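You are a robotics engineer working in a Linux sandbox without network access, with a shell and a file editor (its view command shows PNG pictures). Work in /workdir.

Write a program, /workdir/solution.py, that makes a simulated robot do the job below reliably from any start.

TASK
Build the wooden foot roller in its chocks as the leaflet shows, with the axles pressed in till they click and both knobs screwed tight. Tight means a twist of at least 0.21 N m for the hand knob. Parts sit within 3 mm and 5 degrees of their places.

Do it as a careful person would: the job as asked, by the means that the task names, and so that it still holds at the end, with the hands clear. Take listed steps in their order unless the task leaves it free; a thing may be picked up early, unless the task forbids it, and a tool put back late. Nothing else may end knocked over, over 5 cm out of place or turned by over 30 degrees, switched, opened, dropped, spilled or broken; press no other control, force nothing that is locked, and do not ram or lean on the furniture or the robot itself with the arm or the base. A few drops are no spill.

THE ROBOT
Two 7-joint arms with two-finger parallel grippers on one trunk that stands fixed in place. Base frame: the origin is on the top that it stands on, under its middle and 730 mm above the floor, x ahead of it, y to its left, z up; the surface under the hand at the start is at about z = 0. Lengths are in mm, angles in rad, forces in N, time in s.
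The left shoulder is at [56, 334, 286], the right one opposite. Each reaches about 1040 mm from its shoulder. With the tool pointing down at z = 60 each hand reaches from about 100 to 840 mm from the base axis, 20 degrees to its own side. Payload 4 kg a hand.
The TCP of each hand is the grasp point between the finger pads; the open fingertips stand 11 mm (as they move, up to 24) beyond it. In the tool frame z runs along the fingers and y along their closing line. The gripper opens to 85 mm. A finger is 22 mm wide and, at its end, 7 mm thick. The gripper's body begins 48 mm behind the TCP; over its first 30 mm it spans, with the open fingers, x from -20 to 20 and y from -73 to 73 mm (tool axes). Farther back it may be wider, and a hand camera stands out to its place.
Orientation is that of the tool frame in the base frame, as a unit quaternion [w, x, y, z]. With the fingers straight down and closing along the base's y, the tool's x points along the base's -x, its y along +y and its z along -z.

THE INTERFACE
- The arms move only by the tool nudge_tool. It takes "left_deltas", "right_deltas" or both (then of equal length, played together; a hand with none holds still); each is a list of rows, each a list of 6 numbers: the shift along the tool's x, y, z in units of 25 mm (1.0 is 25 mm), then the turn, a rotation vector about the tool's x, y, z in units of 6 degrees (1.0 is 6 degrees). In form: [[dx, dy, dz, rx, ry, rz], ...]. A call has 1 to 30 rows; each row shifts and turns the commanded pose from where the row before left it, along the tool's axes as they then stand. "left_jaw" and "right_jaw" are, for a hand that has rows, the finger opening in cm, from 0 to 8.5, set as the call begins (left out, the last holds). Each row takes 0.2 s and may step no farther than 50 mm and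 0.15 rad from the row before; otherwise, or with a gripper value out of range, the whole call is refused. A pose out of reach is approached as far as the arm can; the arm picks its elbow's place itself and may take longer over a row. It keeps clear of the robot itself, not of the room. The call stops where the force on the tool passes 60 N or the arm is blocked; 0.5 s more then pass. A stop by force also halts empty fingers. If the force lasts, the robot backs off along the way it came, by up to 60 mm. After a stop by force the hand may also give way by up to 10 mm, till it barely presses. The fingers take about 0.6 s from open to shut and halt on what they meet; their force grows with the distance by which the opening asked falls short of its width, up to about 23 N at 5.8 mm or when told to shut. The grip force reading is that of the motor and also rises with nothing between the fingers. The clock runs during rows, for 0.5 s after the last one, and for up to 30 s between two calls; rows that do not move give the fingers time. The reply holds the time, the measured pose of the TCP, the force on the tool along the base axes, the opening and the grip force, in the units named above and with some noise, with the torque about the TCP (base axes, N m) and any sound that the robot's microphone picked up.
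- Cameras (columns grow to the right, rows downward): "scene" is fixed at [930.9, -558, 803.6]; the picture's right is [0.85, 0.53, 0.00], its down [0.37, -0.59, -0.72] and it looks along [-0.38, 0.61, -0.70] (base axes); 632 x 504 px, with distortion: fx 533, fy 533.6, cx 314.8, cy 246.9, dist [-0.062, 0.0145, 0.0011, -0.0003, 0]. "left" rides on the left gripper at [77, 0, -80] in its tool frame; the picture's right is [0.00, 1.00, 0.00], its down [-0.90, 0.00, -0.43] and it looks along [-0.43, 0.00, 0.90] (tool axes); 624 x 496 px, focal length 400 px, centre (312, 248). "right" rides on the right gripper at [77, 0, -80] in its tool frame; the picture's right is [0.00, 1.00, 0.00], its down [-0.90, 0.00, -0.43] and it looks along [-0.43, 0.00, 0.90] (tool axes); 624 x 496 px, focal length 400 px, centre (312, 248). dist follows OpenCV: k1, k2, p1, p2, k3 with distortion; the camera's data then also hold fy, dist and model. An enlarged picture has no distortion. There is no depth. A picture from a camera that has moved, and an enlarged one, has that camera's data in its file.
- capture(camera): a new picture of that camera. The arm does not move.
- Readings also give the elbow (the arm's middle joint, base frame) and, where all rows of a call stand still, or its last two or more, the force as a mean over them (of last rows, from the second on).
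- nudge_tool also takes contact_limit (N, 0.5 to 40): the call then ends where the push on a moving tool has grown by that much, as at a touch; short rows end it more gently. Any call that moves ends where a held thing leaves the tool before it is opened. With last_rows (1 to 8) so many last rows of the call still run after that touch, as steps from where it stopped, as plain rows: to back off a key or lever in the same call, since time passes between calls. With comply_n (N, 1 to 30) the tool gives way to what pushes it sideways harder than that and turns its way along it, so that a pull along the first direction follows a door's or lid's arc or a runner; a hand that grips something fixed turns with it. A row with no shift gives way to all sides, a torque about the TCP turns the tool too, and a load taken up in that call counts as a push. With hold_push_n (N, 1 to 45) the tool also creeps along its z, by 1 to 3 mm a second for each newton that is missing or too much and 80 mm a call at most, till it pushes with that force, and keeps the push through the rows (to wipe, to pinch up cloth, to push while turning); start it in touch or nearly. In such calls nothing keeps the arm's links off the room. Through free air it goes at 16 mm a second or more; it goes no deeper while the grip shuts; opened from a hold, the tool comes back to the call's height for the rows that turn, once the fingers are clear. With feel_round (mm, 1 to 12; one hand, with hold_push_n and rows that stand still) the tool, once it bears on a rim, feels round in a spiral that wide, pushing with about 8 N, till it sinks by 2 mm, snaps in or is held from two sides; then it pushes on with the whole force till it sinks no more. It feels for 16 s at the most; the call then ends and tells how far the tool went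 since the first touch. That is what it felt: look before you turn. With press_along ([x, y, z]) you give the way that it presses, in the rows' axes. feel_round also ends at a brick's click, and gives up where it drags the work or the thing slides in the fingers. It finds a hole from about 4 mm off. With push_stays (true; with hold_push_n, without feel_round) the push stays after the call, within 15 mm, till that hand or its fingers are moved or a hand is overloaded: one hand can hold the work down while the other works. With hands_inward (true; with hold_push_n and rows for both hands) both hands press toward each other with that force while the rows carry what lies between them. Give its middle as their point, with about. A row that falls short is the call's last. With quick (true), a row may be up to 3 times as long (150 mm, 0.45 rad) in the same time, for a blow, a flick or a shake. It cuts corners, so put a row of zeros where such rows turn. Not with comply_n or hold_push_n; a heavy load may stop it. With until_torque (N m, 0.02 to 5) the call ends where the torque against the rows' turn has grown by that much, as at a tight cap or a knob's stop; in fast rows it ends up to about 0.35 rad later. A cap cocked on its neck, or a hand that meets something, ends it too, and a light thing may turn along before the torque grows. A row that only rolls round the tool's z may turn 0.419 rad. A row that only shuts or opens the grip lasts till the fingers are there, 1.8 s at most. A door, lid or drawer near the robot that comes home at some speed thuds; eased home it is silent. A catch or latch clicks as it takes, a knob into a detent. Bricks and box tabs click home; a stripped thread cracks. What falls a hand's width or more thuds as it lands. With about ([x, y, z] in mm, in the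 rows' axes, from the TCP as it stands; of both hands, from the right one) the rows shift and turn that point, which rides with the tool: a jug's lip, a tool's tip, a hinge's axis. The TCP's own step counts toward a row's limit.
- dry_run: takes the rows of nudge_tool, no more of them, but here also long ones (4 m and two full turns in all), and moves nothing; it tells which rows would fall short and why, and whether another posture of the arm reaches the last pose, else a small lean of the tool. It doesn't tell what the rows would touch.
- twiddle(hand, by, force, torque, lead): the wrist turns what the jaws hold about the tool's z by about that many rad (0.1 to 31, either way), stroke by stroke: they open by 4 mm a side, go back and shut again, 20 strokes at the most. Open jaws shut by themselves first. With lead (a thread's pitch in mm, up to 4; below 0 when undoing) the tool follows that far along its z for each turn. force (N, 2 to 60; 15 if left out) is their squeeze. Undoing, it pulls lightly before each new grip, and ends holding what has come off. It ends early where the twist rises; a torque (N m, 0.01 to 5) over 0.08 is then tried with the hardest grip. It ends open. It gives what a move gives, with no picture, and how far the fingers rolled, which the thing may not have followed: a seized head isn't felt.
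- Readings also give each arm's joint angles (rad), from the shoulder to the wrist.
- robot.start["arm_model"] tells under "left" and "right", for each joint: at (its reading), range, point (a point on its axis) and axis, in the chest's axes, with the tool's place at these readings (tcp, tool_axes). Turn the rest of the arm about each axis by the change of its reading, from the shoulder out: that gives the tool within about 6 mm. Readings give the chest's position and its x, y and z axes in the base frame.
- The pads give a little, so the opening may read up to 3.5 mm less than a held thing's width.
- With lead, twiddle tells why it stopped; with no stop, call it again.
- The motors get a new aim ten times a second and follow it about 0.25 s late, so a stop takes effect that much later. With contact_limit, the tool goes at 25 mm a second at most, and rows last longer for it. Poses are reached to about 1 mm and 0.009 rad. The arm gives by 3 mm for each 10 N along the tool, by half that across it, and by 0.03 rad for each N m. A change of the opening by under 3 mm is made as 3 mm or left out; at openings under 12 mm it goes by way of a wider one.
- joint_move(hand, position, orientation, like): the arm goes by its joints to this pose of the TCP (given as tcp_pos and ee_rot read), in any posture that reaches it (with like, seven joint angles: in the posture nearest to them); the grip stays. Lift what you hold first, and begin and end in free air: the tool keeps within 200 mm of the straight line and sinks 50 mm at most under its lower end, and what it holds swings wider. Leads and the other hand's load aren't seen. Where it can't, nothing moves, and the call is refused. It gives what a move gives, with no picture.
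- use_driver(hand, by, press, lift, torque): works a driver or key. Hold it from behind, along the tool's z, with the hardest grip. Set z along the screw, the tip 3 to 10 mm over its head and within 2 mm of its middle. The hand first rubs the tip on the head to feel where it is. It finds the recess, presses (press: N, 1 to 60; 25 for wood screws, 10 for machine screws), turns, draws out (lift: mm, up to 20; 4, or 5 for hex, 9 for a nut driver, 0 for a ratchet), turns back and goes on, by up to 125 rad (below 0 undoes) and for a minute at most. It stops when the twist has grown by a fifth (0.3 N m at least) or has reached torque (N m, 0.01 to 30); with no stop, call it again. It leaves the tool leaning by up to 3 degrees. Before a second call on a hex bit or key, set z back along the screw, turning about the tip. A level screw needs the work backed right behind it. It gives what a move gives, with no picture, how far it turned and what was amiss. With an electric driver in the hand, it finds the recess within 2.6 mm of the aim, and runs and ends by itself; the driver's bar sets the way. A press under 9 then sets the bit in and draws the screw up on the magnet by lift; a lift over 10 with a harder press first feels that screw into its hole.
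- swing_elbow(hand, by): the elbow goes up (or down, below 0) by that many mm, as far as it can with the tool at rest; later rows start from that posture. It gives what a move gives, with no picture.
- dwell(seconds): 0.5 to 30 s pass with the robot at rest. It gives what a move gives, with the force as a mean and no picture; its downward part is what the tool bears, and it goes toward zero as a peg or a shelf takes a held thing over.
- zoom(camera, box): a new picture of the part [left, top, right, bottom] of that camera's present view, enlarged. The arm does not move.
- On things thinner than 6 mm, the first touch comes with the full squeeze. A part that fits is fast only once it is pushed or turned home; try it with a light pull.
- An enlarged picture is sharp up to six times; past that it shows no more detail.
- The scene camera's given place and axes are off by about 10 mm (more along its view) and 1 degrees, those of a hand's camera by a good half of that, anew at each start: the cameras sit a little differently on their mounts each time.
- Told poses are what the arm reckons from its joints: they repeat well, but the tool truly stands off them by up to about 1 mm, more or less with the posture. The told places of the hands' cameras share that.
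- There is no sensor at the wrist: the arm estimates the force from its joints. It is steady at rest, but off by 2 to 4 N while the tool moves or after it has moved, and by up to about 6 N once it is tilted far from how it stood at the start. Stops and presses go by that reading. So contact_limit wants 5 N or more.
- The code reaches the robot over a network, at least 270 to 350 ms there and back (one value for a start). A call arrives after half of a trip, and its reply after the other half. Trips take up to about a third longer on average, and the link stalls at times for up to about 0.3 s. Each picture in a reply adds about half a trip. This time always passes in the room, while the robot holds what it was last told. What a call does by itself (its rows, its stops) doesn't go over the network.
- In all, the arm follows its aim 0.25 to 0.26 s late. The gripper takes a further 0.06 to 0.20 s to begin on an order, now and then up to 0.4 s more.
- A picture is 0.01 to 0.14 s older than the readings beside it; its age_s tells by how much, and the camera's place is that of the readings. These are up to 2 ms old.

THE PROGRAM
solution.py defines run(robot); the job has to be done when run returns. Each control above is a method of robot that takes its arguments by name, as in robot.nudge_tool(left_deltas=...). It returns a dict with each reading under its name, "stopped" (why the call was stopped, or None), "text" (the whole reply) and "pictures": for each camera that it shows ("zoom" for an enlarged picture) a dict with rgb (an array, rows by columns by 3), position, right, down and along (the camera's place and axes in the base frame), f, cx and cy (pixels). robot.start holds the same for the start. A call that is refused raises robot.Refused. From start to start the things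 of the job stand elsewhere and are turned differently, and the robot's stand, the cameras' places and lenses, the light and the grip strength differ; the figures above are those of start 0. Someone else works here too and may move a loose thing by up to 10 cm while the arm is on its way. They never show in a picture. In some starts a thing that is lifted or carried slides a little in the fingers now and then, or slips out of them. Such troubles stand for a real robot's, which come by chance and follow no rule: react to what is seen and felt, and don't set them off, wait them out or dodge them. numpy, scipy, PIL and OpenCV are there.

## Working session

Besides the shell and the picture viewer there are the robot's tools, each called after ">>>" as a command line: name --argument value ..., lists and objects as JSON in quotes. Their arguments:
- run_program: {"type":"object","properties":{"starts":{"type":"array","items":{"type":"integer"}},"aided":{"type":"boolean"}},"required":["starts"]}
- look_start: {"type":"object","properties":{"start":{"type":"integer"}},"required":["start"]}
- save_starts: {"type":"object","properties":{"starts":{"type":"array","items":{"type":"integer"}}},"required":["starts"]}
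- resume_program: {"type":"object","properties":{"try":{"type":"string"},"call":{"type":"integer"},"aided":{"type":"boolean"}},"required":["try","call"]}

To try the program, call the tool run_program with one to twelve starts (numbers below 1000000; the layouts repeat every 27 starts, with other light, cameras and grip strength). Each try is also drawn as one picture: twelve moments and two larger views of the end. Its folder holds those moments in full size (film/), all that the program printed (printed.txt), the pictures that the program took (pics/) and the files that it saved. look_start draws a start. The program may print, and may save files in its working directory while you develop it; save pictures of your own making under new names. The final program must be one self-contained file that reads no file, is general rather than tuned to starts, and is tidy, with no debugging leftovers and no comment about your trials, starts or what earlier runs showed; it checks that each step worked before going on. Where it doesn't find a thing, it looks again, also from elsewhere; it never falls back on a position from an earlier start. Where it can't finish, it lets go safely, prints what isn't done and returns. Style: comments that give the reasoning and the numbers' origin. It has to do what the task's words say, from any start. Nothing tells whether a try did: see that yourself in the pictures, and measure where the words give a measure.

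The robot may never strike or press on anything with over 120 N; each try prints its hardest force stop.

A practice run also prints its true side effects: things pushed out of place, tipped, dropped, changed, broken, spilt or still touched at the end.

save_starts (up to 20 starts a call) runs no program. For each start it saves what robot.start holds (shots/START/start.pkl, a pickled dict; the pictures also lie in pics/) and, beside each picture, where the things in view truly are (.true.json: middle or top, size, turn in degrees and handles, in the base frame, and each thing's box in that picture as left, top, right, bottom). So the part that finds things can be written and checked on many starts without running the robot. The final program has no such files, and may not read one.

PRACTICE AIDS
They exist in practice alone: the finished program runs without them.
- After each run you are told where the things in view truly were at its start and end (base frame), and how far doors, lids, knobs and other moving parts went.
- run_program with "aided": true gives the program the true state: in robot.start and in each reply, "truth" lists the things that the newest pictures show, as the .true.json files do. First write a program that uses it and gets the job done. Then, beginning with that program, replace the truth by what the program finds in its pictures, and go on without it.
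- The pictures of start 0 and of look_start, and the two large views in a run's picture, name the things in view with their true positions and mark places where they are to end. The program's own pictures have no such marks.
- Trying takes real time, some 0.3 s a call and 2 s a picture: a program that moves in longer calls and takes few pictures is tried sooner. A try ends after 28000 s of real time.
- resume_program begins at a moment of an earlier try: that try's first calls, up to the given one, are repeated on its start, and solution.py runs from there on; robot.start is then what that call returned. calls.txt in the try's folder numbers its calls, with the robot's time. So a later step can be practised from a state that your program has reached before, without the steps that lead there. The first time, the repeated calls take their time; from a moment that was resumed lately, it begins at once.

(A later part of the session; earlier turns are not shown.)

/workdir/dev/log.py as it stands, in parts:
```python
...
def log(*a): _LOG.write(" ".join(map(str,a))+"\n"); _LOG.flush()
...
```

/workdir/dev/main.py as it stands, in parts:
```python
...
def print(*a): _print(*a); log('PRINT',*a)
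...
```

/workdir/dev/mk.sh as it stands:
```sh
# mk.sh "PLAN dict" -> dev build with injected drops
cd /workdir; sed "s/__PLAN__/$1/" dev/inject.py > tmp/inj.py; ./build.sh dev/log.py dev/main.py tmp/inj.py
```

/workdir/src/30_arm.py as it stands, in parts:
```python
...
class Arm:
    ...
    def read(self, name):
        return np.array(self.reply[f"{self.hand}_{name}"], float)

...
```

```bash
cd /workdir && sed -n 1,270p src/50_job.py
```

```text
# ---------------------------------------------------------------------------
# The job
# ---------------------------------------------------------------------------

class Job:
    """What is known of the kit, and the steps that build it."""

    def __init__(self, robot):
        self.robot = robot
        self.arms = [Arm(robot, "left"), Arm(robot, "right")]
        self.arm = self.arms[0]      # the one at work; the other is parked
        self.open = [slot for slots in STEPS.values() for slot in slots]
        self.parts = []              # the loose round parts, with the axles in the stand
        self.stand = self.top = None
        self.emptied = set()         # the stand's holes that were seen empty

    @property
    def base(self):
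        return self.arm.rail

    def run(self):
        for arm in self.arms:
            arm.go_home()
        for arm in self.arms:
            self.use(arm).calibrate()
        surveyed, detours = False, 0
        while self.open:
            slots = next(left for left in ([s for s in step if s in self.open] for step in STEPS.values()) if left)
            before = len(self.open)
            try:
                if not surveyed:
                    self.survey(detours)
                    surveyed = True
                self.advance(slots)
            except Setback as setback:
                print(f"Setback: {setback}.")
                surveyed = False
                self.let_go()
            # Mending a drop takes up to six rounds that fit nothing: a look, a shove, a look, a shift and two turns.
            detours = detours + 1 if len(self.open) == before else 0
            if detours > 10:
                raise Trouble("ten tries in a row have fitted nothing")

    def use(self, arm):
        if arm is not self.arm:
            self.arm.park()
            self.arm = arm
        return arm

    def other(self, arm):
        return self.arms[arm is self.arms[0]]

    def let_go(self):
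        """Frees both hands, setting down what they hold, and brings the arms back to their known posture."""
        for arm in sorted(self.arms, key=lambda arm: arm.load is not None):
            self.arm = arm
            for careful in (True, True, False):
                try:
                    if arm.load is not None and careful:
                        self.put_down([arm])
                    elif arm.load is not None:   # with no better place, it is lowered where it is
                        arm.touches(at_height(arm.aim, MAT_TOP))
                    if arm.gap < 60:
                        arm.release(round(arm.gap) + 10)
                    arm.go_home()
                    break
                except Setback as setback:
                    print(f"Setback: {setback}.")

    # ----- What stands where -----

    def ground(self):
        bars = [(Rail(at_height(self.base.middle, CHOCKS_TOP), self.base.angle), CHOCKS_SIZE), (self.base, RAIL_SIZE),
                (self.stand, STAND_SIZE), (self.top, RAIL_SIZE)]
        return Ground(self.base, [Block(place, size) for place, size in bars if place is not None])

    def round_things(self, but=None):
        """The rods, and the round parts both fitted and loose, as blocks."""
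        fitted = [slot for slots in STEPS.values() for slot in slots if slot not in self.open and slot.kind != "rail"]
        parts = self.parts + [Part(s.kind, self.base.point(s.place, 0, s.bottom + SIZES[s.kind][1] / 2)) for s in fitted]
        rods = [Block(Rail(self.base.point(place, 0, ROD_TOP), 0), radius=4) for place in (-ROD_PLACE, ROD_PLACE)]
        return rods + [Block.of(part) for part in parts if part is not but]

    def blocks(self, but=None):
        """All that is known to stand on the mat."""
        return [bar for bar in self.ground().bars if bar.place is not but] + self.round_things(but)

    def missing(self):
        """How many parts of each kind are still needed and haven't been found."""
        found = [part.kind for part in self.parts] + ["rail"] * (self.top is not None)
        return collections.Counter(slot.kind for slot in self.open) - collections.Counter(found)

    def survey(self, detours):
        """Looks along the mat with both hands and, if parts are missing then, along both its edges too.

        After each setback it looks from other places than before.
        """
        views, shift = [], (0, -40, 25, -20)[detours % 4]
        for rows in ((0,), (-150, 170)):
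            for arm in (self.arm, self.other(self.arm)):
                self.use(arm)
                for row, ahead in enumerate(rows):
                    # A view shows 290 mm of the mat's length, so that each part shows in two at least.
                    for along in (440, 330, 220, 110, 0)[::-1 if row else 1]:
                        arm.travel(arm.rail.point(arm.side * (along + shift), ahead + shift, 310), arm.side * 90, jaw=85)
                        views.append(arm.look())
            self.take_stock(views)
            if not self.missing():
                return
        for kind, count in self.missing().items():
            if kind in SIZES:
                self.parts += lying_parts(views, self.ground(), kind, self.round_things(), count)

    def take_stock(self, views):
        if STEPS["top rail"][0] in self.open:
            self.top = find_bar(views, self.base, RAIL_SIZE, RAIL_TOP, [])
        loose_top = [(self.top, RAIL_SIZE)] if self.top else []
        self.stand = find_bar(views, self.base, STAND_SIZE, STAND_TOP, loose_top)
        self.parts = upright_parts(views, self.ground())
        if self.stand is not None and self.missing()["axle"]:
            for view in views:
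                self.emptied.update(holes_near(view, self.stand, STAND_PLACES, STAND_HOLE_RADIUS))
            self.parts += [Part("axle", self.stand.point(place, 0, AXLE_TOP - SIZES["axle"][1] / 2))
                           for place in STAND_PLACES if place not in self.emptied]

    # ----- Choosing a grip -----

    def yaw_at_rail(self, arm, rail):
        """The fingers close across the rail, where no neighbour stands."""
        return rail.angle - 90 + arm.side * 90

    def fitters(self, slot):
        """The arms that reach over this slot with the part in the hand."""
        z = {"axle": 125, "spacer": 270}.get(slot.kind, 205)
        return [arm for arm in self.arms if arm.reaches(arm.rail.point(slot.place, 0, z))]

    def ranked(self, grips):
        """Those of some grips on one part that are in reach and leave the hand room, best first."""
        good, ground, blocks = [], self.ground(), grips and self.blocks(but=grips[0].part)
        for grip in grips:
            arm, pos = grip.arm, grip.place(ground)
            if pos is not None and arm.reaches(pos + 50 * UP, grip.yaw, grip.tilt):
                grip.cost = crowding(self.base, blocks, pos, grip.yaw, grip.tilt, grip.jaw) + 20 * (arm is not self.arm)
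                grip.cost += 0.03 * abs(grip.yaw - arm.side * 90) + 0.1 * (abs(grip.tilt) + abs(grip.tilt + grip.turn))
                good += [grip] * bool(np.isfinite(grip.cost))
        return sorted(good, key=lambda grip: grip.cost)

    def choose(self, slots):
        """The best (grip, slot) by which one arm takes an upright part straight to its place, or None."""
        options = []
        for part, arm in itertools.product(self.parts, self.arms):
            places = [slot for slot in slots if slot.kind == part.kind and arm in self.fitters(slot)]
            if places and part.upright:
                along = self.base.local(part.middle)[0]
                for grip, slot in itertools.product(self.ranked(upright_grips(arm, part, [0]))[:1], places):
                    # Each side has the parts for its own half; those near the middle, in reach of both arms, go last.
                    cost = grip.cost + 100 * (along * slot.place < 0) - 0.03 * arm.side * (along + slot.place)
                    options.append((cost, grip, slot))
        return min(options, key=lambda option: option[0])[1:] if options else None

    def righting_grips(self, part):
        """The grips that bring a part a step nearer to standing where it can be taken, best first."""
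        if part.upright:
            return self.ranked([grip for arm in self.arms for grip in upright_grips(arm, part, [0, 15, -15, 27, -27, 38])])
        if part.lying and not self.ground().is_flat_under(part):   # how steeply it leans isn't known
            return []
        if part.kind == "axle":   # near its flat end, so that the other hand has room on its top
            return self.ranked([grip for arm in self.arms for grip in pinches(arm, part, [0]) if grip.along <= -40])
        return self.ranked([grip for arm in self.arms for grip in turning_grips(arm, part)])

    def shifting_grips(self, part):
        """The grips by which a lying part can be lifted as it is, to be laid flat elsewhere, best first."""
        tilts = (0, 20, -20) if part.kind == "axle" else (0, 15, -15, 27, -27, 38)
        return self.ranked([grip for arm in self.arms for grip in pinches(arm, part, tilts)]) if part.lying else []

    # ----- Taking and setting down -----

    def sight(self, part):
        """Measures a part anew from where the hand is, as somebody may have moved it."""
        view = self.arm.look()
        if part.kind == "knob":
            seen = sight_knob(view, self.ground(), part)
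        elif part.lying:
            seen = sight_lying(view, self.ground(), part, self.round_things(but=part))[1]
        elif part.kind == "axle":
            place = self.stand_place(part)
            self.emptied.update(holes_near(view, self.stand, [place], STAND_HOLE_RADIUS))
            stand = None if place in self.emptied else refine_bar([view], self.stand, STAND_SIZE)
            seen = stand and Part("axle", stand.point(place, 0, part.middle[2]))
        else:
            seen = sight_upright(view, part)
        if seen is None:
            raise Setback(f"the {part.kind} part is not where it was seen")
        part.middle, part.axis = seen.middle, seen.axis

    def stand_place(self, axle):
        return min(STAND_PLACES, key=lambda place: level(self.stand.point(place) - axle.middle))

    def take(self, grip):
        """Takes a part and lifts it. False if a close look shows that it rests otherwise than the grip was made for."""
        arm, part, ground, planned = self.use(grip.arm), grip.part, self.ground(), grip.part.axis
        by_outline = part.lying or part.kind == "knob"
        if by_outline:   # which is plainest from straight above; a tilt brings that well into the picture
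            arm.travel(part.middle + 275 * UP - tool_axes(grip.yaw, 15) @ CAMERA_POS, grip.yaw, 15, 85)
        else:
            arm.travel(grip.place(ground) + UP * (110 if part.kind == "axle" else 90), grip.yaw, grip.tilt, grip.jaw)
        self.sight(part)
        if part.lying:
            grip.yaw += wrap(bearing(part.axis) - bearing(planned))
        if part.axis @ planned < 0.9 or not self.ranked([grip]):
            return False
        if by_outline:
            arm.travel(grip.place(ground) + 140 * UP, grip.yaw, grip.tilt, grip.jaw)
        arm.descend(grip.place(ground) - grip.sink * UP)
        if not by_outline and grip.tilt == 0 and part.kind != "axle":
            self.sight(part)
        arm.close_on(grip.width)
        self.parts.remove(part)
        taken_at, rot = arm.pos, tool_axes(grip.yaw, grip.tilt)
        axis = part.axis if part.kind in ONE_WAY_UP or not grip.turn else unit(grip.yaw) * np.sign(grip.tilt)
        arm.load = Load(part.kind, (part.middle - taken_at) @ rot, axis @ rot, grip.tilt + grip.turn)
        arm.rise(arm.aim[2] + 25, step=8)
        arm.rise(arm.travel_height(), rest=1)
        if part.kind == "axle" and part.upright:   # the hole that it leaves tells best where it stood
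            self.emptied.add(self.stand_place(part))
            for hole in holes_near(arm.look(), self.stand, [self.stand_place(part)], STAND_HOLE_RADIUS).values():
                arm.load.middle[0] = at_height(hole - taken_at, 0) @ rot[:, 0]
        return True

    def free_spots(self, takers):
        """Places on the mat with room round them that the working arm and one of these reach, best first."""
        spots = mat_grid(self.base, MAT_TOP, 25.0).reshape(-1, 3)
        spots = spots[self.base.covers(spots, MAT_SIZE, -45)]
        room = np.min([block.beside(spots) for block in self.blocks()], 0)
        cost = 0.1 * np.linalg.norm(spots - self.arm.aim, axis=1) - np.minimum(room, 90)
        return [spots[i] for i in np.argsort(cost)
                if room[i] > 35 and all(any(arm.reaches(at_height(spots[i], 200)) for arm in arms) for arms in (takers, [self.arm]))]

    def resting_places(self, takers):
        """The ways to set the working hand's load down, as (the part as it then rests, TCP, yaw), best first."""
        arm, load, blocks, ground, ways = self.arm, self.arm.load, self.blocks(), self.ground(), []
        for rank, spot in enumerate(self.free_spots(takers)[:60:3]):
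            for yaw in arm.side * np.arange(30.0, 271, 20):
                middle, axis, pos = load.resting(spot, yaw)
                part = Part(load.kind, middle, axis)
                cost = crowding(self.base, blocks, pos, yaw, load.tilt, arm.gap + 16) + rank + 0.03 * abs(yaw - arm.yaw)
                if not part.upright:   # laid along the mat, it suits the leaning hands best
                    room = min(block.beside(part.spine()).min() for block in blocks) - part.radius
                    cost += 30 * abs(axis[0]) if room > 15 and ground.height(part.spine()).min() > 0 else np.inf
                if np.isfinite(cost) and arm.reaches(pos + 150 * UP, yaw, load.tilt):
                    ways.append((cost, part, pos, yaw))
        return [way[1:] for way in sorted(ways, key=lambda way: way[0])]

    def put_down(self, takers):
        """Sets the working hand's load down on a free spot where one of these arms can take it again."""
        arm, load, part = self.arm, self.arm.load, None
        if load.kind == "rail":   # back where it came from
            yaw = self.yaw_at_rail(arm, self.top)
            pos = load.resting(at_height(self.top.middle, MAT_TOP), yaw)[2]
        else:
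            if load.kind == "axle" and abs(load.axis[2]) > 0.5:   # it can't stand on the mat, so it is laid over
                load.tilt = 45
            for part, pos, yaw in self.resting_places(takers)[:60]:
                if arm.can_take(pos, yaw, load.tilt) and (not part.lying or self.righting_grips(part)):
                    break
            else:
                raise Setback(f"there is no free spot for the {load.kind} part")
        arm.travel(pos + 30 * UP, yaw, load.tilt)
```

```bash
cd /workdir && sed -n 270,510p src/50_job.py; cat dev/inject.py dev/log.py dev/main.py
```

```text
        arm.travel(pos + 30 * UP, yaw, load.tilt)
        arm.touches(pos - 10 * UP)
        arm.release(round(arm.gap) + 16)
        self.parts += [part] if part else []
        arm.rise(arm.aim[2] + 50, step=15)

    def hand_over(self):
        """Passes an axle that was pinched as it lay to the other hand, which takes it by its top as from the stand.

        Both hands lean outward by 45 degrees and so stand at right angles; the taker's camera is underneath.
        """
        giver, taker, load = self.arm, self.other(self.arm), self.arm.load
        half, depth = SIZES["axle"][1] / 2, PALM - 3
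        giver.travel(giver.rail.point(giver.side * 30, -60, 330), *((giver.side * 90, 45) if load.axis[0] > 0 else (giver.side * 270, -45)))
        top = giver.pos + giver.rot @ (load.middle + half * load.axis)
        top = taker.rail.point(*giver.rail.local(top), top[2])   # each arm has its own measure of the rail
        way = tool_axes(taker.side * 270, -45)[:, 2]
        taker.travel(top - 50 * way, taker.side * 270, -45, 24)
        taker.touches(top + depth * way)
        taker.close_on(2 * SIZES["axle"][0])
        taker.load, giver.load = Load("axle", [0, 0, half - depth], -UP), None
        giver.set_jaw(30)
        giver.move(giver.aim - 80 * giver.aim_rot[:, 2], loaded=True)
        self.use(taker)

    def lanes(self, part):
        """The pushes, as (length, direction), after which a hemmed-in part could be taken, shortest first.

        A long part slides along itself; a short one is pushed along the base rail, which is what hems it in.
        """
        ground, lanes = self.ground(), []
        line = part.axis if part.lying and part.length > 60 else unit(self.base.angle)
        walls = [block for block in self.blocks(but=part) if block.top > ground.height(part.middle)]
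        stood = part.middle
        for way in (line, -line):
            for length in range(30, 241, 30):
                part.middle = stood + length * way
                if not self.base.covers(part.middle, MAT_SIZE) or min(wall.beside(part.middle + part.extent(way) * way) for wall in walls) < 1:
                    break
                if self.shifting_grips(part) or self.righting_grips(part):
                    lanes.append((length + 15, way))
                    break
        part.middle = stood
        return sorted(lanes, key=lambda lane: lane[0])

    def shove(self, part):
        """Pushes a part clear with the shut fingers, if there is room for that; a new look round must follow."""
        blocks, floor = self.blocks(but=part), self.ground().height(part.middle)
        for (length, way), aside, tilt, arm in itertools.product(self.lanes(part), (0, 10, -10), (0, -12, -24), self.arms):
            for yaw in yaws_at(arm, bearing(way) + 90, 180):
                rot = tool_axes(yaw, tilt)
                tip = part.middle - part.extent(way) * way - 18 * way + aside * np.cross(UP, way)
                start = at_height(tip, floor + 3.5 + 11 * abs(rot[2, 0])) - fingertip(0) * rot[:, 2]
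                lane = [start + distance * way for distance in np.linspace(0, length + 10, 8)]
                if all(arm.reaches(p + 50 * UP, yaw, tilt) and np.isfinite(crowding(self.base, blocks, p, yaw, tilt, 0)) for p in lane):
                    self.use(arm).travel(start + 140 * UP, yaw, tilt, 0)
                    arm.descend(start - 2.5 * UP)
                    arm.touches(lane[-1] - 2.5 * UP, 15)
                    raise Setback(f"the {part.kind} part had to be pushed clear")

    def fetch(self, parts):
        """Does one step towards standing one of these parts where it can be taken well. False if there is no room."""
        for ways in (self.righting_grips, self.shifting_grips):
            grips = [grip for part in parts for grip in ways(part)[:20]]
            for grip in sorted(grips, key=lambda grip: grip.cost + 0.2 * level(grip.part.middle - grip.arm.shoulder)):
                if self.use(grip.arm).can_take(grip.place(self.ground()), grip.yaw, grip.tilt):
                    slot = next(slot for slot in self.open if slot.kind == grip.part.kind)
                    if not self.take(grip):
                        return True
                    if slot.kind == "axle" and grip.part.lying and ways == self.righting_grips:
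                        self.hand_over()
                        self.fit(slot)
                    else:
                        self.put_down(self.fitters(slot))
                    return True
        for part in parts:
            if part.lying or part.kind != "axle":
                self.shove(part)
        return False

    # ----- Fitting -----

    def lower(self, place, rim, bottom):
        """Brings the load over a place on the base rail, past the height `rim`, till its underside is at `bottom`."""
        arm, load, width = self.arm, self.arm.load, self.arm.gap
        yaw = self.yaw_at_rail(arm, arm.rail)
        target = load.resting(arm.rail.point(place, 0, bottom), yaw)[2]
        try:
            arm.travel(target + UP * (rim - bottom + SLIDE + 10), yaw)
            for _ in range(4):
                if not arm.touches(target - 3 * UP):
                    return
                high = arm.pos[2] - target[2]
                if high < 3:
                    return
                arm.feel_round()
                target = at_height(arm.aim, target[2])
                if arm.pos[2] - target[2] > high - 1.5 and high < SLIDE + 3:
                    return   # it is home, and has slid in the fingers
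            raise Setback(f"the {load.kind} part won't go on")
        except Setback:
            if arm.load is not None or level(arm.pos - target) > 6:
                raise
        # It slipped out right over its place and may have fallen home, so the fingers feel for it there.
        arm.set_jaw(round(width) + 16)
        arm.descend(target - 2 * UP)
        arm.close_on(width)
        arm.load = load

    def advance(self, slots):
        """Fits a part in one of these slots, or does what has to come first."""
        needed = [part for part in self.parts if any(slot.kind == part.kind for slot in self.open)]
        # What has fallen on the rail or against the chocks would be hemmed in by the next parts.
        if self.fetch([part for part in needed if self.base.covers(part.middle, CHOCKS_SIZE, 18)]):
            return
        if slots[0].kind == "rail":
            return self.fit_top_rail(slots[0])
        choice, parts = self.choose(slots), [part for part in needed if any(slot.kind == part.kind for slot in slots)]
        if choice is not None:
            if self.take(choice[0]):
                self.fit(choice[1])
        elif not parts:
            raise Setback("parts are missing: " + ", ".join(f"{count} {kind}" for kind, count in self.missing().items()))
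        elif not self.fetch(parts):   # its nearest neighbour may be what is in the way
            others = sorted((part for part in needed if part not in parts), key=lambda part: level(part.middle - parts[0].middle))
            if not self.fetch([part for part in others[:1] if level(part.middle - parts[0].middle) < 150]):
                raise Setback(f"there is no room to take the {parts[0].kind} part")

    def fit(self, slot):
        if slot.kind == "axle":
            self.press_axle(slot)
        elif slot.kind == "knob":
            self.lower(slot.place, ROD_TOP, ROD_TOP - KNOB_CUP)
            self.screw_knob(slot)
        elif slot.kind == "spacer":
            self.lower(slot.place, ROD_TOP, slot.bottom)
        else:   # a lower roller has to drop the last 15 mm by itself, as the axle's top would meet the palm
            self.lower(slot.place, AXLE_TOP, max(slot.bottom, AXLE_TOP - PALM + 7 - self.arm.load.hang))
        self.arm.release(2 * SIZES[slot.kind][0] + 16)
        self.open.remove(slot)

    def press_axle(self, slot):
        """Presses in steps of some 5 N till it clicks. It slides up to the palm at 16 N, so a rim shows by its height."""
        arm, before = self.arm, self.arm.clicks
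        self.lower(slot.place, RAIL_TOP, slot.bottom + 1)
        for _ in range(3):
            for _ in range(16):
                in_hole = arm.pos[2] < AXLE_TOP - PALM + 8
                if arm.clicks > before or arm.read("ft_force")[2] > (48 if in_hole else 24):
                    break
                arm.rise(arm.aim[2] - 4, loaded=True)
            arm.rise(arm.pos[2] + 1, loaded=True)
            if arm.clicks > before:
                return
            arm.feel_round()
        arm.release(30)
        raise Trouble("an axle won't click")

    def screw_knob(self, slot):
        """Runs the knob down its thread, about six turns, and then measures how tight it is."""
        arm = self.arm
        over, yaw = arm.rail.point(slot.place), arm.yaw
        arm.load = None   # the rod holds it from here on
        for _ in range(6):
            arm.call("twiddle", hand=arm.hand, by=25, lead=THREAD_PITCH, torque=0.35, force=15)
            tight = arm.said("rose to the torque")
            arm.adopt()
            arm.move(at_height(over, max(arm.aim[2], slot.bottom + SIZES["knob"][1] + 2)), yaw, 0, jaw=48, rest=1)
            if tight and self.twist() > 0.28:
                return
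        raise Trouble("a knob won't come tight")

    def twist(self):
        """The twist (N m) that the knob bears: it is turned on with the hardest grip, up to 0.4 or till the pads slip.

        Single readings wander by 0.15 N m, so three are averaged, and the aim lies well over the 0.21 asked for.
        """
        arm, yaw = self.arm, self.arm.yaw
        arm.set_jaw(0)
        slack = []
        for _ in range(3):
            arm.move(rest=3, loaded=True)
            slack.append(arm.read("moment")[2])
        twists = []
        while len(twists) < 3 or (len(twists) < 15 and np.mean(twists[-3:]) < 0.4):
            arm.move(yaw=arm.yaw - 1.5, rest=3, loaded=True)
            twists.append(arm.read("moment")[2] - np.mean(slack))
        arm.set_jaw(48)
        arm.move(yaw=yaw)
        return float(np.mean(twists[-3:]))

    def fit_top_rail(self, slot):
        if self.top is None:
            raise Setback("the top rail is missing")
        arm = self.use(min(self.arms, key=lambda arm: level(self.top.middle - arm.shoulder) - 60 * (arm is self.arm)))
        arm.travel(self.top.point(-arm.side * 30, 0, 260), self.yaw_at_rail(arm, self.top), jaw=85)
        top = find_top_rail(arm.look())
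        if top is None:
            raise Setback("the top rail is not where it was seen")
        self.top, yaw, jaw = top, self.yaw_at_rail(arm, top), RAIL_SIZE[1] + 10
        blocks = self.blocks(but=top)
        # The fingertips end 4 mm over the mat. Beside the rollers there may be room for the hand at the rail's ends only.
        ways = [(crowding(self.base, blocks, top.point(along, 0, RAIL_TOP + 9), yaw, 0, jaw) + 0.6 * abs(along), along)
                for along in range(-130, 131, 10)]
        cost, along = min(ways)
        if not np.isfinite(cost):
            raise Setback("there is no room to take the top rail")
        arm.travel(top.point(along, 0, 170), yaw, jaw=jaw)
        arm.descend(top.point(along, 0, RAIL_TOP + 9))
        holes = holes_near(arm.look(), top, TOP_PLACES, TOP_HOLE_RADIUS)
        if len(holes) < 2 or level(Rail.through(list(holes), list(holes.values())).point(along) - top.point(along)) > 4:
            raise Setback("the top rail is not where it was seen")
        top = Rail.through(list(holes), list(holes.values()))
        arm.close_on(RAIL_SIZE[1])
        if abs(along) > 20:   # too far from its middle to lift it: it is drawn clear and taken anew
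            away = 25 * np.sign(self.base.local(top.middle)[1]) * unit(self.base.angle - 90)
            arm.move(arm.aim + away, step=5, loaded=True)
            self.top = Rail(top.middle + away, top.angle)
            return arm.set_jaw(jaw)
        arm.load = Load("rail", (top.middle - UP * RAIL_THICKNESS / 2 - arm.pos) @ tool_axes(yaw), -UP)
        arm.rise(arm.aim[2] + 25, step=8)
        self.lower(slot.place, ROD_TOP, slot.bottom)
        arm.release(jaw + 10)
        self.top = Rail(self.base.point(0, 0, slot.bottom + RAIL_THICKNESS), self.base.angle)
        self.open.remove(slot)


def run(robot):
    job = Job(robot)
    try:
        job.run()
    except (Trouble, Setback, robot.Refused) as trouble:
        undone = [name for name, slots in STEPS.items() if any(slot in job.open for slot in slots)]
        print(f"Not finished, as {trouble}. Not done: {', '.join(undone)}.")
        job.let_go()
    else:
        job.arm.park()
        print("The foot roller is built.")

# ---- development only: drops on purpose. PLAN: kind -> list of (nth carry of that kind, phase)
_PLAN=__PLAN__
_lower=Job.lower; _cnt=collections.Counter(); _rng=[None]
def _state(j,tag):
    j.robot.capture(camera='scene'); T=j.robot.truth or []
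    log('STATE',tag,[(t['name'][:6],np.round(j.base.local(t['centre'])).astype(int).tolist(),round(t['centre'][2]),t['tilt']) for t in T if t['tilt']>5 or (t['name']=='axle' and 0)])
def _l2(self,place,rim,bottom):
    arm=self.arm; k=arm.load.kind; k='roller' if k in('ribbed','studded','waisted') else k; _cnt[k]+=1
    if _rng[0] is None: _rng[0]=np.random.default_rng(int(abs(self.robot.start['right_tcp_pos'][1])*10))
    rng=_rng[0]
    if _cnt[k] not in _PLAN.get(k,()): return _lower(self,place,rim,bottom)
    f=rng.uniform(-.1,1.2); travel=arm.travel
    def t2(pos,yaw,*a,**kw):
        del arm.travel
        if f>=1:
            travel(pos,yaw); arm.move(jaw=arm.gap+14,rest=3,loaded=True)
        else:
            to=at_height(pos,arm.aim[2]); p=arm.aim+max(f,0)*(to-arm.aim); arm.move(p,arm.yaw+max(f,0)*(yaw-arm.yaw)); d=level(to-p)
            arm.move(p+min(60,d)*(to-p)/d*(f>0),jaw=arm.gap+14,step=40,rest=3,loaded=True)
        arm.load=None; arm.set_jaw(0); _state(self,f'INJECT {k} f={f:.2f}'); raise Setback('injected '+k)
    arm.travel=t2
    return _lower(self,place,rim,bottom)
Job.lower=_l2


# ---- development only: logging wrapper ----
import pickle
from PIL import Image
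_LOG=open('log.txt','w')
def log(*a): _LOG.write(" ".join(map(str,a))+"\n"); _LOG.flush()
_call=Arm.call
def _c(self,control,**k):
    _call(self,control,**k); L=self.reply; h=self.hand
    import inspect
    fr=[f.function for f in inspect.stack(0)[1:7] if f.function not in('move','call','run','_c','<module>','_run_code','_run_module_as_main')][:3]
    extra=[l.replace('the force on the tool changed by as much as was asked','TOUCH').split('; the commanded pose')[0][:300] for l in L['text'].split('\n') if l and not l.startswith(('left_','right_','chest','time')) and 'allow' not in l]
    o={a:b for a,b in k.items() if not a.endswith('deltas') and a not in('hand','like','orientation','position')}
    log(f"{L['time']:.1f} {h[0]} {'<'.join(fr)} {control if control!='nudge_tool' else ''} {o or ''} -> {self.pos.round(1).tolist()} y{wrap(bearing(self.rot[:,1])-90):.1f} F{L[h+'_ft_force']} gap {L[h+'_finger_gap']} {extra or ''}")
Arm.call=_c
_N=[0]
class _Rob:
    def __init__(s,r): s._r=r; s.start=r.start if 'arm_model' in r.start and 'left' in (r.start.get('pictures') or {}) else {**r.start,**{k:v for k,v in pickle.load(open('/workdir/shots/0/start.pkl','rb')).items() if k in('arm_model','pictures')}}; s.Refused=r.Refused; s.truth=r.start.get('truth'); s.pic=None
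    def __getattr__(s,n):
        f=getattr(s._r,n)
        def g(**k):
            r=f(**k)
            if r.get('truth') is not None: s.truth=r['truth']
            if r.get('pictures'): s.pic=list(r['pictures'].values())[0]
            return r
        return g
_look=Arm.look
def _l(self,*a,**k):
    v=_look(self,*a,**k); p=self.robot.pic; _N[0]+=1; name=f'v{_N[0]:03d}'
    import inspect
    tag=inspect.stack(0)[1].function
    Image.fromarray(p['rgb']).save(name+'.png')
    d={k:x for k,x in p.items() if k!='rgb'}
    d.update(state={k:x for k,x in self.reply.items() if k not in('pictures','text','arm_model')},truth=self.robot.truth,hand=self.hand,fix=self.fix.copy(),tag=tag,
             rail=None if self.rail is None else (self.rail.middle,self.rail.angle))
    pickle.dump(d,open(name+'.pkl','wb')); log('   PIC',name,tag,'off',(v.tool_pos-self.pos).round(2)); v.name=name; v.truth=self.robot.truth
    return v
Arm.look=_l
def scene(robot,P,name,w=60):
    sc=robot.start['pictures'].get('scene') or robot.capture(camera='scene')['pictures']['scene']
    q=np.array(P)-sc['position']; d=q@sc['along']
    u,v=q@sc['right']/d*sc['f']+sc['cx'],q@sc['down']/d*sc['f']+sc['cy']
    r=robot.zoom(camera='scene',box=[int(b) for b in(max(u-w,0),max(v-w*.8,0),min(u+w,630),min(v+w*.8,500))])
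    Image.fromarray(r['pictures']['zoom']['rgb']).save(name+'.png'); return r.get('truth')

_run=run
_print=print
def print(*a): _print(*a); log('PRINT',*a)
def _wrap(name,show):
    f=getattr(Job,name)
    def g(self,*a,**k):
        r=f(self,*a,**k); log('##',name,show(self,r,*a)); return r
    setattr(Job,name,g)
_pp=lambda p:f"{p.kind}{p.middle.round(1).tolist()}{'' if p.upright else p.axis.round(2).tolist()}"
_wrap('survey',lambda s,r,*a:f"{[_pp(p) for p in s.parts]} stand {s.stand and (s.stand.middle.round(1),s.stand.angle)} top {s.top and (s.top.middle.round(1),s.top.angle)} missing {dict(s.missing())}")
_wrap('choose',lambda s,r,*a:r and f"{r[0].arm.hand} {_pp(r[0].part)} cost {r[0].cost:.0f} yaw {r[0].yaw} {r[1]}")
_wrap('sight',lambda s,r,p:_pp(p))
_wrap('take',lambda s,r,g:f"{r} {g.arm.hand} yaw {g.yaw:.0f} tilt {g.tilt} turn {g.turn} along {g.along} ends {g.by_ends} cost {g.cost:.0f} load {s.arm.load and s.arm.load.middle.round(1)}")
_wrap('twist',lambda s,r:r)
_wrap('put_down',lambda s,r,*a:_pp(s.parts[-1]))
def run(robot):
    _run(_Rob(robot))
```

```bash
cd /workdir && bash dev/mk.sh "{'axle':[2,5],'roller':[2,6,10],'spacer':[1],'knob':[1,3]}" && timeout 500 python3 dev/mock.py 2 1 0 0 2>&1 | tail -8
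```

```text
1708 solution.py
  DROP knob [140.  54.] 28 [-0.7  0.8  0. ]
Setback: injected knob.
  shove 45 0 -24
Setback: the knob part had to be pushed clear.
  take left knob yaw 131 tilt 45 turn -90 along 4.5  cost 31
  put knob [247.  42.] 14 [0. 0. 1.]
The foot roller is built.
1215 calls /tmp/tmpsorzjw_2
```

>>> run_program --starts '[28,29]' --aided true

```text
start 28: the program ran to its end; ended at 1901 s after 1012 calls; force stops 0; side effects: none; picture: runs/016_start28/film.png
truly, at the start (base frame, mm): ribbed roller middle [605.0, -395.0, 35.0], turned 50.0 degrees; studded roller middle [611.0, 267.0, 35.0], turned -129.0 degrees; waisted roller middle [577.0, 140.0, 35.0], turned 105.0 degrees; studded roller middle [635.0, -239.0, 35.0], turned -33.0 degrees; ribbed roller middle [554.0, 231.0, 35.0], turned -162.0 degrees; studded roller middle [628.0, -135.0, 35.0], turned 103.0 degrees; ribbed roller middle [500.0, -276.0, 35.0], turned 58.0 degrees; waisted roller middle [511.0, -345.0, 35.0], turned 157.0 degrees; ribbed roller middle [628.0, 145.0, 35.0], turned 90.0 degrees; studded roller middle [469.0, 215.0, 35.0], turned 180.0 degrees; spacer middle [633.0, -195.0, 59.0], turned 90.0 degrees; spacer middle [633.0, 45.0, 59.0], turned 90.0 degrees; side rail with holes middle [423.0, -75.0, 20.0], turned 90.0 degrees; axle middle [438.0, -465.0, 76.0], turned 90.0 degrees; axle middle [438.0, -420.0, 76.0], turned 90.0 degrees; axle middle [438.0, -375.0, 76.0], turned 90.0 degrees
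truly, at the end (base frame, mm): ribbed roller middle [605.0, -395.0, 35.0], turned 50.0 degrees; studded roller middle [611.0, 267.0, 35.0], turned -129.0 degrees; waisted roller middle [577.0, 140.0, 35.0], turned 105.0 degrees; studded roller middle [635.0, -239.0, 35.0], turned -33.0 degrees; ribbed roller middle [554.0, 231.0, 35.0], turned -162.0 degrees; studded roller middle [638.0, -142.0, 35.0], turned 65.0 degrees; ribbed roller middle [500.0, -276.0, 35.0], turned 58.0 degrees; waisted roller middle [511.0, -345.0, 35.0], turned 157.0 degrees; ribbed roller middle [628.0, 145.0, 35.0], turned 90.0 degrees; studded roller middle [469.0, 215.0, 35.0], turned 180.0 degrees; spacer middle [633.0, -195.0, 59.0], turned 90.0 degrees; spacer middle [633.0, 45.0, 59.0], turned 90.0 degrees; side rail with holes middle [423.0, -75.0, 20.0], turned 90.0 degrees; axle middle [438.0, -465.0, 76.0], turned 90.0 degrees; axle middle [438.0, -420.0, 76.0], turned 90.0 degrees; axle middle [438.0, -375.0, 76.0], turned 90.0 degrees
Setback: the fingers shut to 0 mm where 8 were expected.
Setback: the left arm fell short of a pose.
Setback: parts are missing: 3 axle.
Setback: parts are missing: 3 axle.
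Setback: parts are missing: 3 axle.
Setback: parts are missing: 3 axle.
Setback: parts are missing: 3 axle.
Setback: parts are missing: 3 axle.
Setback: parts are missing: 3 axle.
Setback: parts are missing: 3 axle.
Setback: parts are missing: 3 axle.
Setback: parts are missing: 3 axle.
Setback: parts are missing: 3 axle.
Not finished, as ten tries in a row have fitted nothing. Not done: axles, lower rollers, upper rollers, spacers, top rail, knobs.

start 29: the program ran to its end; ended at 1365 s after 776 calls; force stops 0; side effects: none; picture: runs/016_start29/film.png
truly, at the start (base frame, mm): ribbed roller middle [631.0, 44.0, 35.0], turned -170.0 degrees; studded roller middle [579.0, 248.0, 35.0], turned -64.0 degrees; waisted roller middle [608.0, 372.0, 35.0], turned -143.0 degrees; studded roller middle [545.0, -177.0, 35.0], turned 137.0 degrees; ribbed roller middle [449.0, 406.0, 35.0], turned -177.0 degrees; studded roller middle [677.0, -290.0, 35.0], turned -97.0 degrees; ribbed roller middle [620.0, -305.0, 35.0], turned -152.0 degrees; waisted roller middle [558.0, -239.0, 35.0], turned 117.0 degrees; ribbed roller middle [633.0, 234.0, 35.0], turned 123.0 degrees; studded roller middle [539.0, 357.0, 35.0], turned 72.0 degrees; spacer middle [633.0, -95.0, 59.0], turned 90.0 degrees; spacer middle [633.0, 145.0, 59.0], turned 90.0 degrees; side rail with holes middle [423.0, 25.0, 20.0], turned 90.0 degrees; axle middle [438.0, -365.0, 76.0], turned 90.0 degrees; axle middle [438.0, -320.0, 76.0], turned 90.0 degrees; axle middle [438.0, -275.0, 76.0], turned 90.0 degrees
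truly, at the end (base frame, mm): ribbed roller middle [631.0, 44.0, 35.0], turned -169.0 degrees; studded roller middle [579.0, 248.0, 35.0], turned -64.0 degrees; waisted roller middle [608.0, 372.0, 35.0], turned -143.0 degrees; studded roller middle [545.0, -177.0, 35.0], turned 138.0 degrees; ribbed roller middle [449.0, 406.0, 35.0], turned -176.0 degrees; studded roller middle [677.0, -290.0, 35.0], turned -96.0 degrees; ribbed roller middle [620.0, -305.0, 35.0], turned -152.0 degrees; waisted roller middle [558.0, -239.0, 35.0], turned 117.0 degrees; ribbed roller middle [633.0, 234.0, 35.0], turned 123.0 degrees; studded roller middle [539.0, 357.0, 35.0], turned 72.0 degrees; spacer middle [633.0, -95.0, 59.0], turned 90.0 degrees; spacer middle [633.0, 145.0, 59.0], turned 90.0 degrees; side rail with holes middle [423.0, 25.0, 20.0], turned 90.0 degrees; axle middle [438.0, -365.0, 76.0], turned 90.0 degrees; axle middle [438.0, -320.0, 76.0], turned 90.0 degrees; axle middle [438.0, -275.0, 76.0], turned 90.0 degrees
Setback: parts are missing: 4 axle.
Setback: parts are missing: 4 axle.
Setback: parts are missing: 4 axle.
Setback: parts are missing: 4 axle.
Setback: parts are missing: 4 axle.
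Setback: parts are missing: 4 axle.
Setback: parts are missing: 4 axle.
Setback: parts are missing: 4 axle.
Setback: parts are missing: 4 axle.
Setback: parts are missing: 4 axle.
Setback: parts are missing: 4 axle.
Not finished, as ten tries in a row have fitted nothing. Not done: axles, lower rollers, upper rollers, spacers, top rail, knobs.
```

```bash
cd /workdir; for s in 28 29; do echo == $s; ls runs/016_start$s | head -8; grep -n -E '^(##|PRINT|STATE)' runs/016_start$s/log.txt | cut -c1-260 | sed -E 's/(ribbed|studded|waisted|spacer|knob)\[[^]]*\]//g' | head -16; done
```

```text
== 28
calls.txt
film
film.png
log.txt
pics
printed.txt
solution.py
v001.pkl
92:## survey ['', '', '', '', '', '', '', ''
93:## choose right axle[437.0, -330.6, 76.0] cost 0 yaw -90.0 Slot(kind='axle', place=-80.0, bottom=16.0)
97:## sight axle[437.7, -330.8, 76.0]
104:## take True right yaw -90 tilt 0 turn 0 along -1.0 ends False cost 0 load [-0.1  0.  15. ]
112:## choose right axle[437.1, -285.6, 76.0] cost 0 yaw -90.0 Slot(kind='axle', place=-40.0, bottom=16.0)
117:## sight axle[437.8, -286.1, 76.0]
124:## take True right yaw -90 tilt 0 turn 0 along -1.0 ends False cost 0 load [ 0.3 -0.  14. ]
128:STATE INJECT axle f=0.89 []
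135:PRINT Setback: the fingers shut to 0 mm where 8 were expected.
203:## survey ['', '', '', '', '', '', '', ''
204:## choose None
208:## sight axle[653.8, -46.7, 16.0][-0.42, 0.91, 0.0]
217:## take True right yaw -65 tilt 0 turn 0 along -40 ends False cost 5 load [40.  -0.  21.9]
226:PRINT Setback: the left arm fell short of a pose.
235:## put_down axle[624.6, -4.6, 57.3]
301:## survey ['', '', '', '', '', '', '', '
== 29
calls.txt
film
film.png
log.txt
pics
printed.txt
solution.py
v001.pkl
92:## survey ['', '', '', '', '', '', '', 'studded[578.0, 248.1, 35.0
93:## choose right axle[437.5, -184.7, 76.0] cost 0 yaw -90.0 Slot(kind='axle', place=-80.0, bottom=16.0)
97:## sight axle[438.0, -185.2, 76.0]
104:## take True right yaw -90 tilt 0 turn 0 along -1.0 ends False cost 0 load [-0.1 -0.  14.5]
112:## choose None
113:PRINT Setback: parts are missing: 4 axle.
181:## survey ['', '', '', '', '', '', '', 'studded[578.0, 248.1, 35.
182:## choose None
183:PRINT Setback: parts are missing: 4 axle.
250:## survey ['', '', '', '', '', '', '', 'studded[577.9, 248.1, 35.
251:## choose None
252:PRINT Setback: parts are missing: 4 axle.
319:## survey ['', '', '', '', '', '', '', 'studded[545.1, -176.9, 35.
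320:## choose None
321:PRINT Setback: parts are missing: 4 axle.
388:## survey ['', '', '', '', '', '', '', '
```

View /workdir/runs/016_start28/film.png

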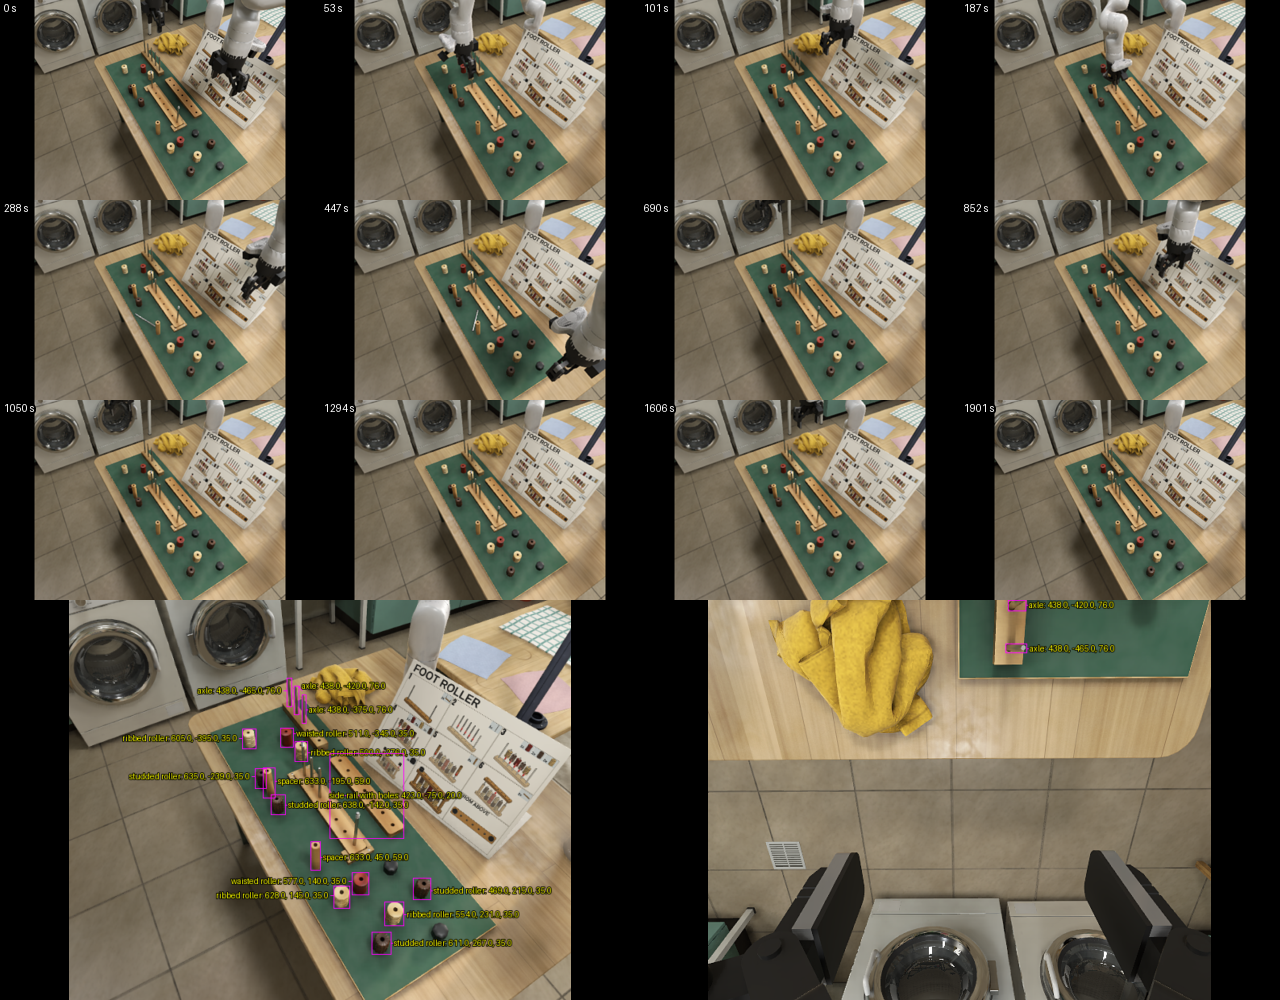

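```bash
cd /workdir && cat dev/off.py; cat > tmp/e1.py <<'E'
import sys; sys.path.insert(0,'dev')
from off import *
import glob
for s in (28,29):
    L=open(f'runs/016_start{s}/log.txt').read().split('\n')
    sv=[l for l in L if l.startswith('## survey')]
    for l in sv[:4]: print(s, [x for x in l.split("'") if x.startswith('axle[')], l[l.index('stand'):][:150])
E
python3 tmp/e1.py; sed -n 204,236p runs/016_start28/log.txt | cut -c1-220
```

```text
import glob,pickle,sys,os,time
import numpy as np,cv2
for _f in sorted(glob.glob('/workdir/src/*.py')): exec(compile(open(_f).read(),_f,'exec'),globals())
def load(n,fix=None):
    d=pickle.load(open(n+'.pkl','rb')); d['rgb']=cv2.imread(n+'.png')[...,::-1]; h=d['hand']; st=d['state']; rail=None
    if 'fix' in d:
        fx=d['fix']; rail=d['rail'] and Rail(*d['rail'])
        if rail is None:
            for f in sorted(glob.glob(os.path.dirname(n)+'/v*.pkl')):
                e=pickle.load(open(f,'rb'))
                if e['hand']==h and e['rail']: fx=e['fix']; rail=Rail(*e['rail']); break
    else:
        x=np.load(os.path.dirname(n)+f'/fix_{h[0]}.npy'); fx=x[:6]; rail=Rail(x[6:9],x[9])
    v=View(d,st[h+'_finger_gap'],fx if fix is None else fix); v.truth=d.get('truth'); v.name=n; v.d=d; v.rail=rail; return v
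def shot(s,h):
    d=pickle.load(open(f'/workdir/shots/{s}/start.pkl','rb')); return View(d['pictures'][h],d[h+'_finger_gap'])
def surveys():
    out={}
    for d in sorted(glob.glob('/workdir/runs/008*')): out[d[-11:]]=[load(f'{d}/{h}{i}') for h in 'lr' for i in range(7)]
    for d in sorted(glob.glob('/workdir/runs/009*')): out[d[-11:]]=[load(f'{d}/v{i:03d}') for i in range(1,21)]
    return out
def truths(vs):
    th={}
    for v in vs:
        for t in v.truth or []: th[(t['name'],tuple(np.round(np.array(t['centre'])/4)))]=t
    return list(th.values())
def tile(ims,cols,out):
    h=max(i.shape[0] for i in ims); w=max(i.shape[1] for i in ims); M=np.zeros(((len(ims)+cols-1)//cols*h,cols*w,3),np.uint8)
    for k,i in enumerate(ims): M[k//cols*h:k//cols*h+i.shape[0],k%cols*w:k%cols*w+i.shape[1]]=np.clip(i,0,255)
    cv2.imwrite(out,M[...,::-1])
28 ['axle[437.0, -330.6, 76.0]', 'axle[437.1, -285.6, 76.0]'] stand (array([ 437. , -375.6,   36. ]), np.float64(89.92013558992426)) top (array([422.1, -76.3,  28. ]), np.float64(90.06675221916585)) missing {'axl
28 ['axle[654.7, -47.4, 16.0][-0.45, 0.89, 0.0]'] stand (array([ 437. , -375.8,   36. ]), np.float64(89.83855148490136)) top (array([422.4, -76.2,  28. ]), np.float64(90.05314287598111)) missing {'axl
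28 ['axle[611.1, -20.8, 16.0][0.64, 0.77, 0.0]'] stand (array([ 436.9, -375.7,   36. ]), np.float64(89.93192307128935)) top (array([422. , -76.2,  28. ]), np.float64(90.087685380221)) missing {'axle'
28 [] stand (array([ 437. , -375.6,   36. ]), np.float64(89.92115187395177)) top (array([422.4, -76.2,  28. ]), np.float64(89.99608122925424)) missing {'axl
29 ['axle[437.5, -184.7, 76.0]'] stand (array([ 437.5, -274.7,   36. ]), np.float64(90.01404358126841)) top (array([422.1,  25.4,  28. ]), np.float64(90.38579596423176)) missing {'axl
29 [] stand (array([ 437.6, -274.5,   36. ]), np.float64(89.95266570767403)) top (array([422.6,  25.3,  28. ]), np.float64(90.13379935927091)) missing {'axl
29 [] stand (array([ 437.4, -275.1,   36. ]), np.float64(90.02786480600031)) top (array([422.1,  25.3,  28. ]), np.float64(90.43846308829052)) missing {'axl
29 [] stand (array([ 437.5, -274.6,   36. ]), np.float64(89.99154100906512)) top (array([422.3,  25.4,  28. ]), np.float64(90.26779750605822)) missing {'axl
## choose None
362.2 r travel<take<g  {'right_jaw': 8.5} -> [679.6, -95.0, 204.7] y-63.4 F[-0.2, -1.3, -0.7] gap 85.2 
363.5 r travel<take<g   -> [678.5, -95.8, 194.2] y-63.5 F[0.3, -1.3, -0.7] gap 85.2 
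   PIC v077 sight off [ 0.3  -0.14 -0.07]
## sight axle[653.8, -46.7, 16.0][-0.42, 0.91, 0.0]
367.1 r rise<travel<take   -> [679.3, -95.8, 205.0] y-63.5 F[0.0, -2.4, -0.4] gap 85.2 
368.7 r travel<take<g  {'right_jaw': 2.0} -> [671.4, -83.2, 205.8] y-64.8 F[0.6, -1.2, -1.0] gap 19.6 
369.9 r travel<take<g   -> [670.8, -82.6, 179.7] y-64.8 F[1.2, -0.9, 1.1] gap 19.6 
371.0 r descend<take<g   -> [670.7, -82.6, 179.9] y-64.8 F[1.2, -0.8, 1.1] gap 19.6 
377.9 r touches<descend<take  {'contact_limit': 7.0} -> [671.3, -82.9, 37.7] y-64.8 F[-0.1, -0.6, 0.6] gap 19.6 
379.9 r set_jaw<close_on<take  {'right_jaw': 0.0} -> [671.2, -82.7, 37.9] y-64.8 F[-0.2, -0.4, 0.1] gap 8.0 
381.6 r rise<take<g   -> [670.8, -82.7, 63.1] y-64.8 F[0.8, 0.0, -2.5] gap 7.6 
383.4 r rise<take<g   -> [670.9, -82.7, 205.3] y-65.3 F[1.2, -0.1, -0.8] gap 8.0 
## take True right yaw -65 tilt 0 turn 0 along -40 ends False cost 5 load [40.  -0.  21.9]
385.9 r travel<hand_over<fetch   -> [472.5, -105.2, 329.8] y-90.2 F[1.2, -1.2, -0.8] gap 8.0 
392.0 l travel<hand_over<fetch  {'left_jaw': 2.4} -> [473.6, 15.3, 421.1] y-89.9 F[-0.3, -1.0, -1.6] gap 23.6 
396.9 l touches<hand_over<fetch  {'contact_limit': 7.0} -> [473.1, -52.4, 352.9] y-90.1 F[-0.3, -1.2, -1.6] gap 23.6 
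399.0 l set_jaw<close_on<hand_over  {'left_jaw': 0.0} -> [472.7, -52.3, 353.1] y-90.1 F[-1.7, -1.0, -0.6] gap 8.0 
401.0 r set_jaw<hand_over<fetch  {'right_jaw': 3.0} -> [472.2, -105.4, 329.7] y-89.9 F[0.2, -1.5, 0.2] gap 29.6 
402.3 r hand_over<fetch<advance   -> [472.3, -162.7, 386.9] y-90.0 F[1.3, 0.0, -0.2] gap 29.6 
405.4 r travel<park<use   -> [379.7, -540.6, 340.1] y-90.0 F[1.8, 0.4, -0.9] gap 29.6 
408.8 l travel<lower<_l2   -> [477.1, -63.8, 310.1] y-168.5 F[0.4, 0.1, -1.5] gap 8.0 ['left hand out of reach, approached as far as the arm can: row 12 (row 12: joint 6 at its end (1 is at the shoulder); short by 7.0 mm
PRINT Setback: the left arm fell short of a pose.
410.9 r set_jaw<release<let_go  {'right_jaw': 4.0} -> [380.1, -540.1, 340.1] y-90.0 F[1.6, 0.4, -1.3] gap 39.6 
412.1 r rise<go_home<let_go   -> [380.5, -541.0, 399.7] y-90.2 F[-0.1, -1.6, -1.6] gap 39.6 
415.5 r go_home<let_go joint_move  -> [379.4, -539.9, 399.8] y-90.0 F[0.9, 1.1, -1.6] gap 39.6 
419.1 l travel<put_down<g   -> [617.8, -12.9, 232.8] y-130.0 F[-2.1, -2.0, -0.4] gap 8.0 
421.1 l travel<put_down<g   -> [618.1, -12.7, 97.0] y-130.0 F[-1.9, -0.6, -0.5] gap 8.0 
423.8 l touches<put_down<g  {'contact_limit': 7.0} -> [618.4, -12.7, 64.7] y-129.9 F[-1.3, -0.6, -0.2] gap 8.0 ['stopped in row 8 (left hand): TOUCH']
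425.5 l set_jaw<release<put_down  {'left_jaw': 2.4} -> [618.4, -12.9, 64.9] y-129.9 F[-1.3, -0.6, -0.2] gap 23.6 
427.2 l rise<put_down<g   -> [618.4, -12.2, 115.2] y-129.9 F[-2.0, -0.8, -1.4] gap 23.6 
## put_down axle[624.6, -4.6, 57.3]
428.9 l set_jaw<release<let_go  {'left_jaw': 3.4} -> [618.4, -12.3, 115.1] y-129.9 F[-2.0, -0.9, -1.1] gap 33.6 
```

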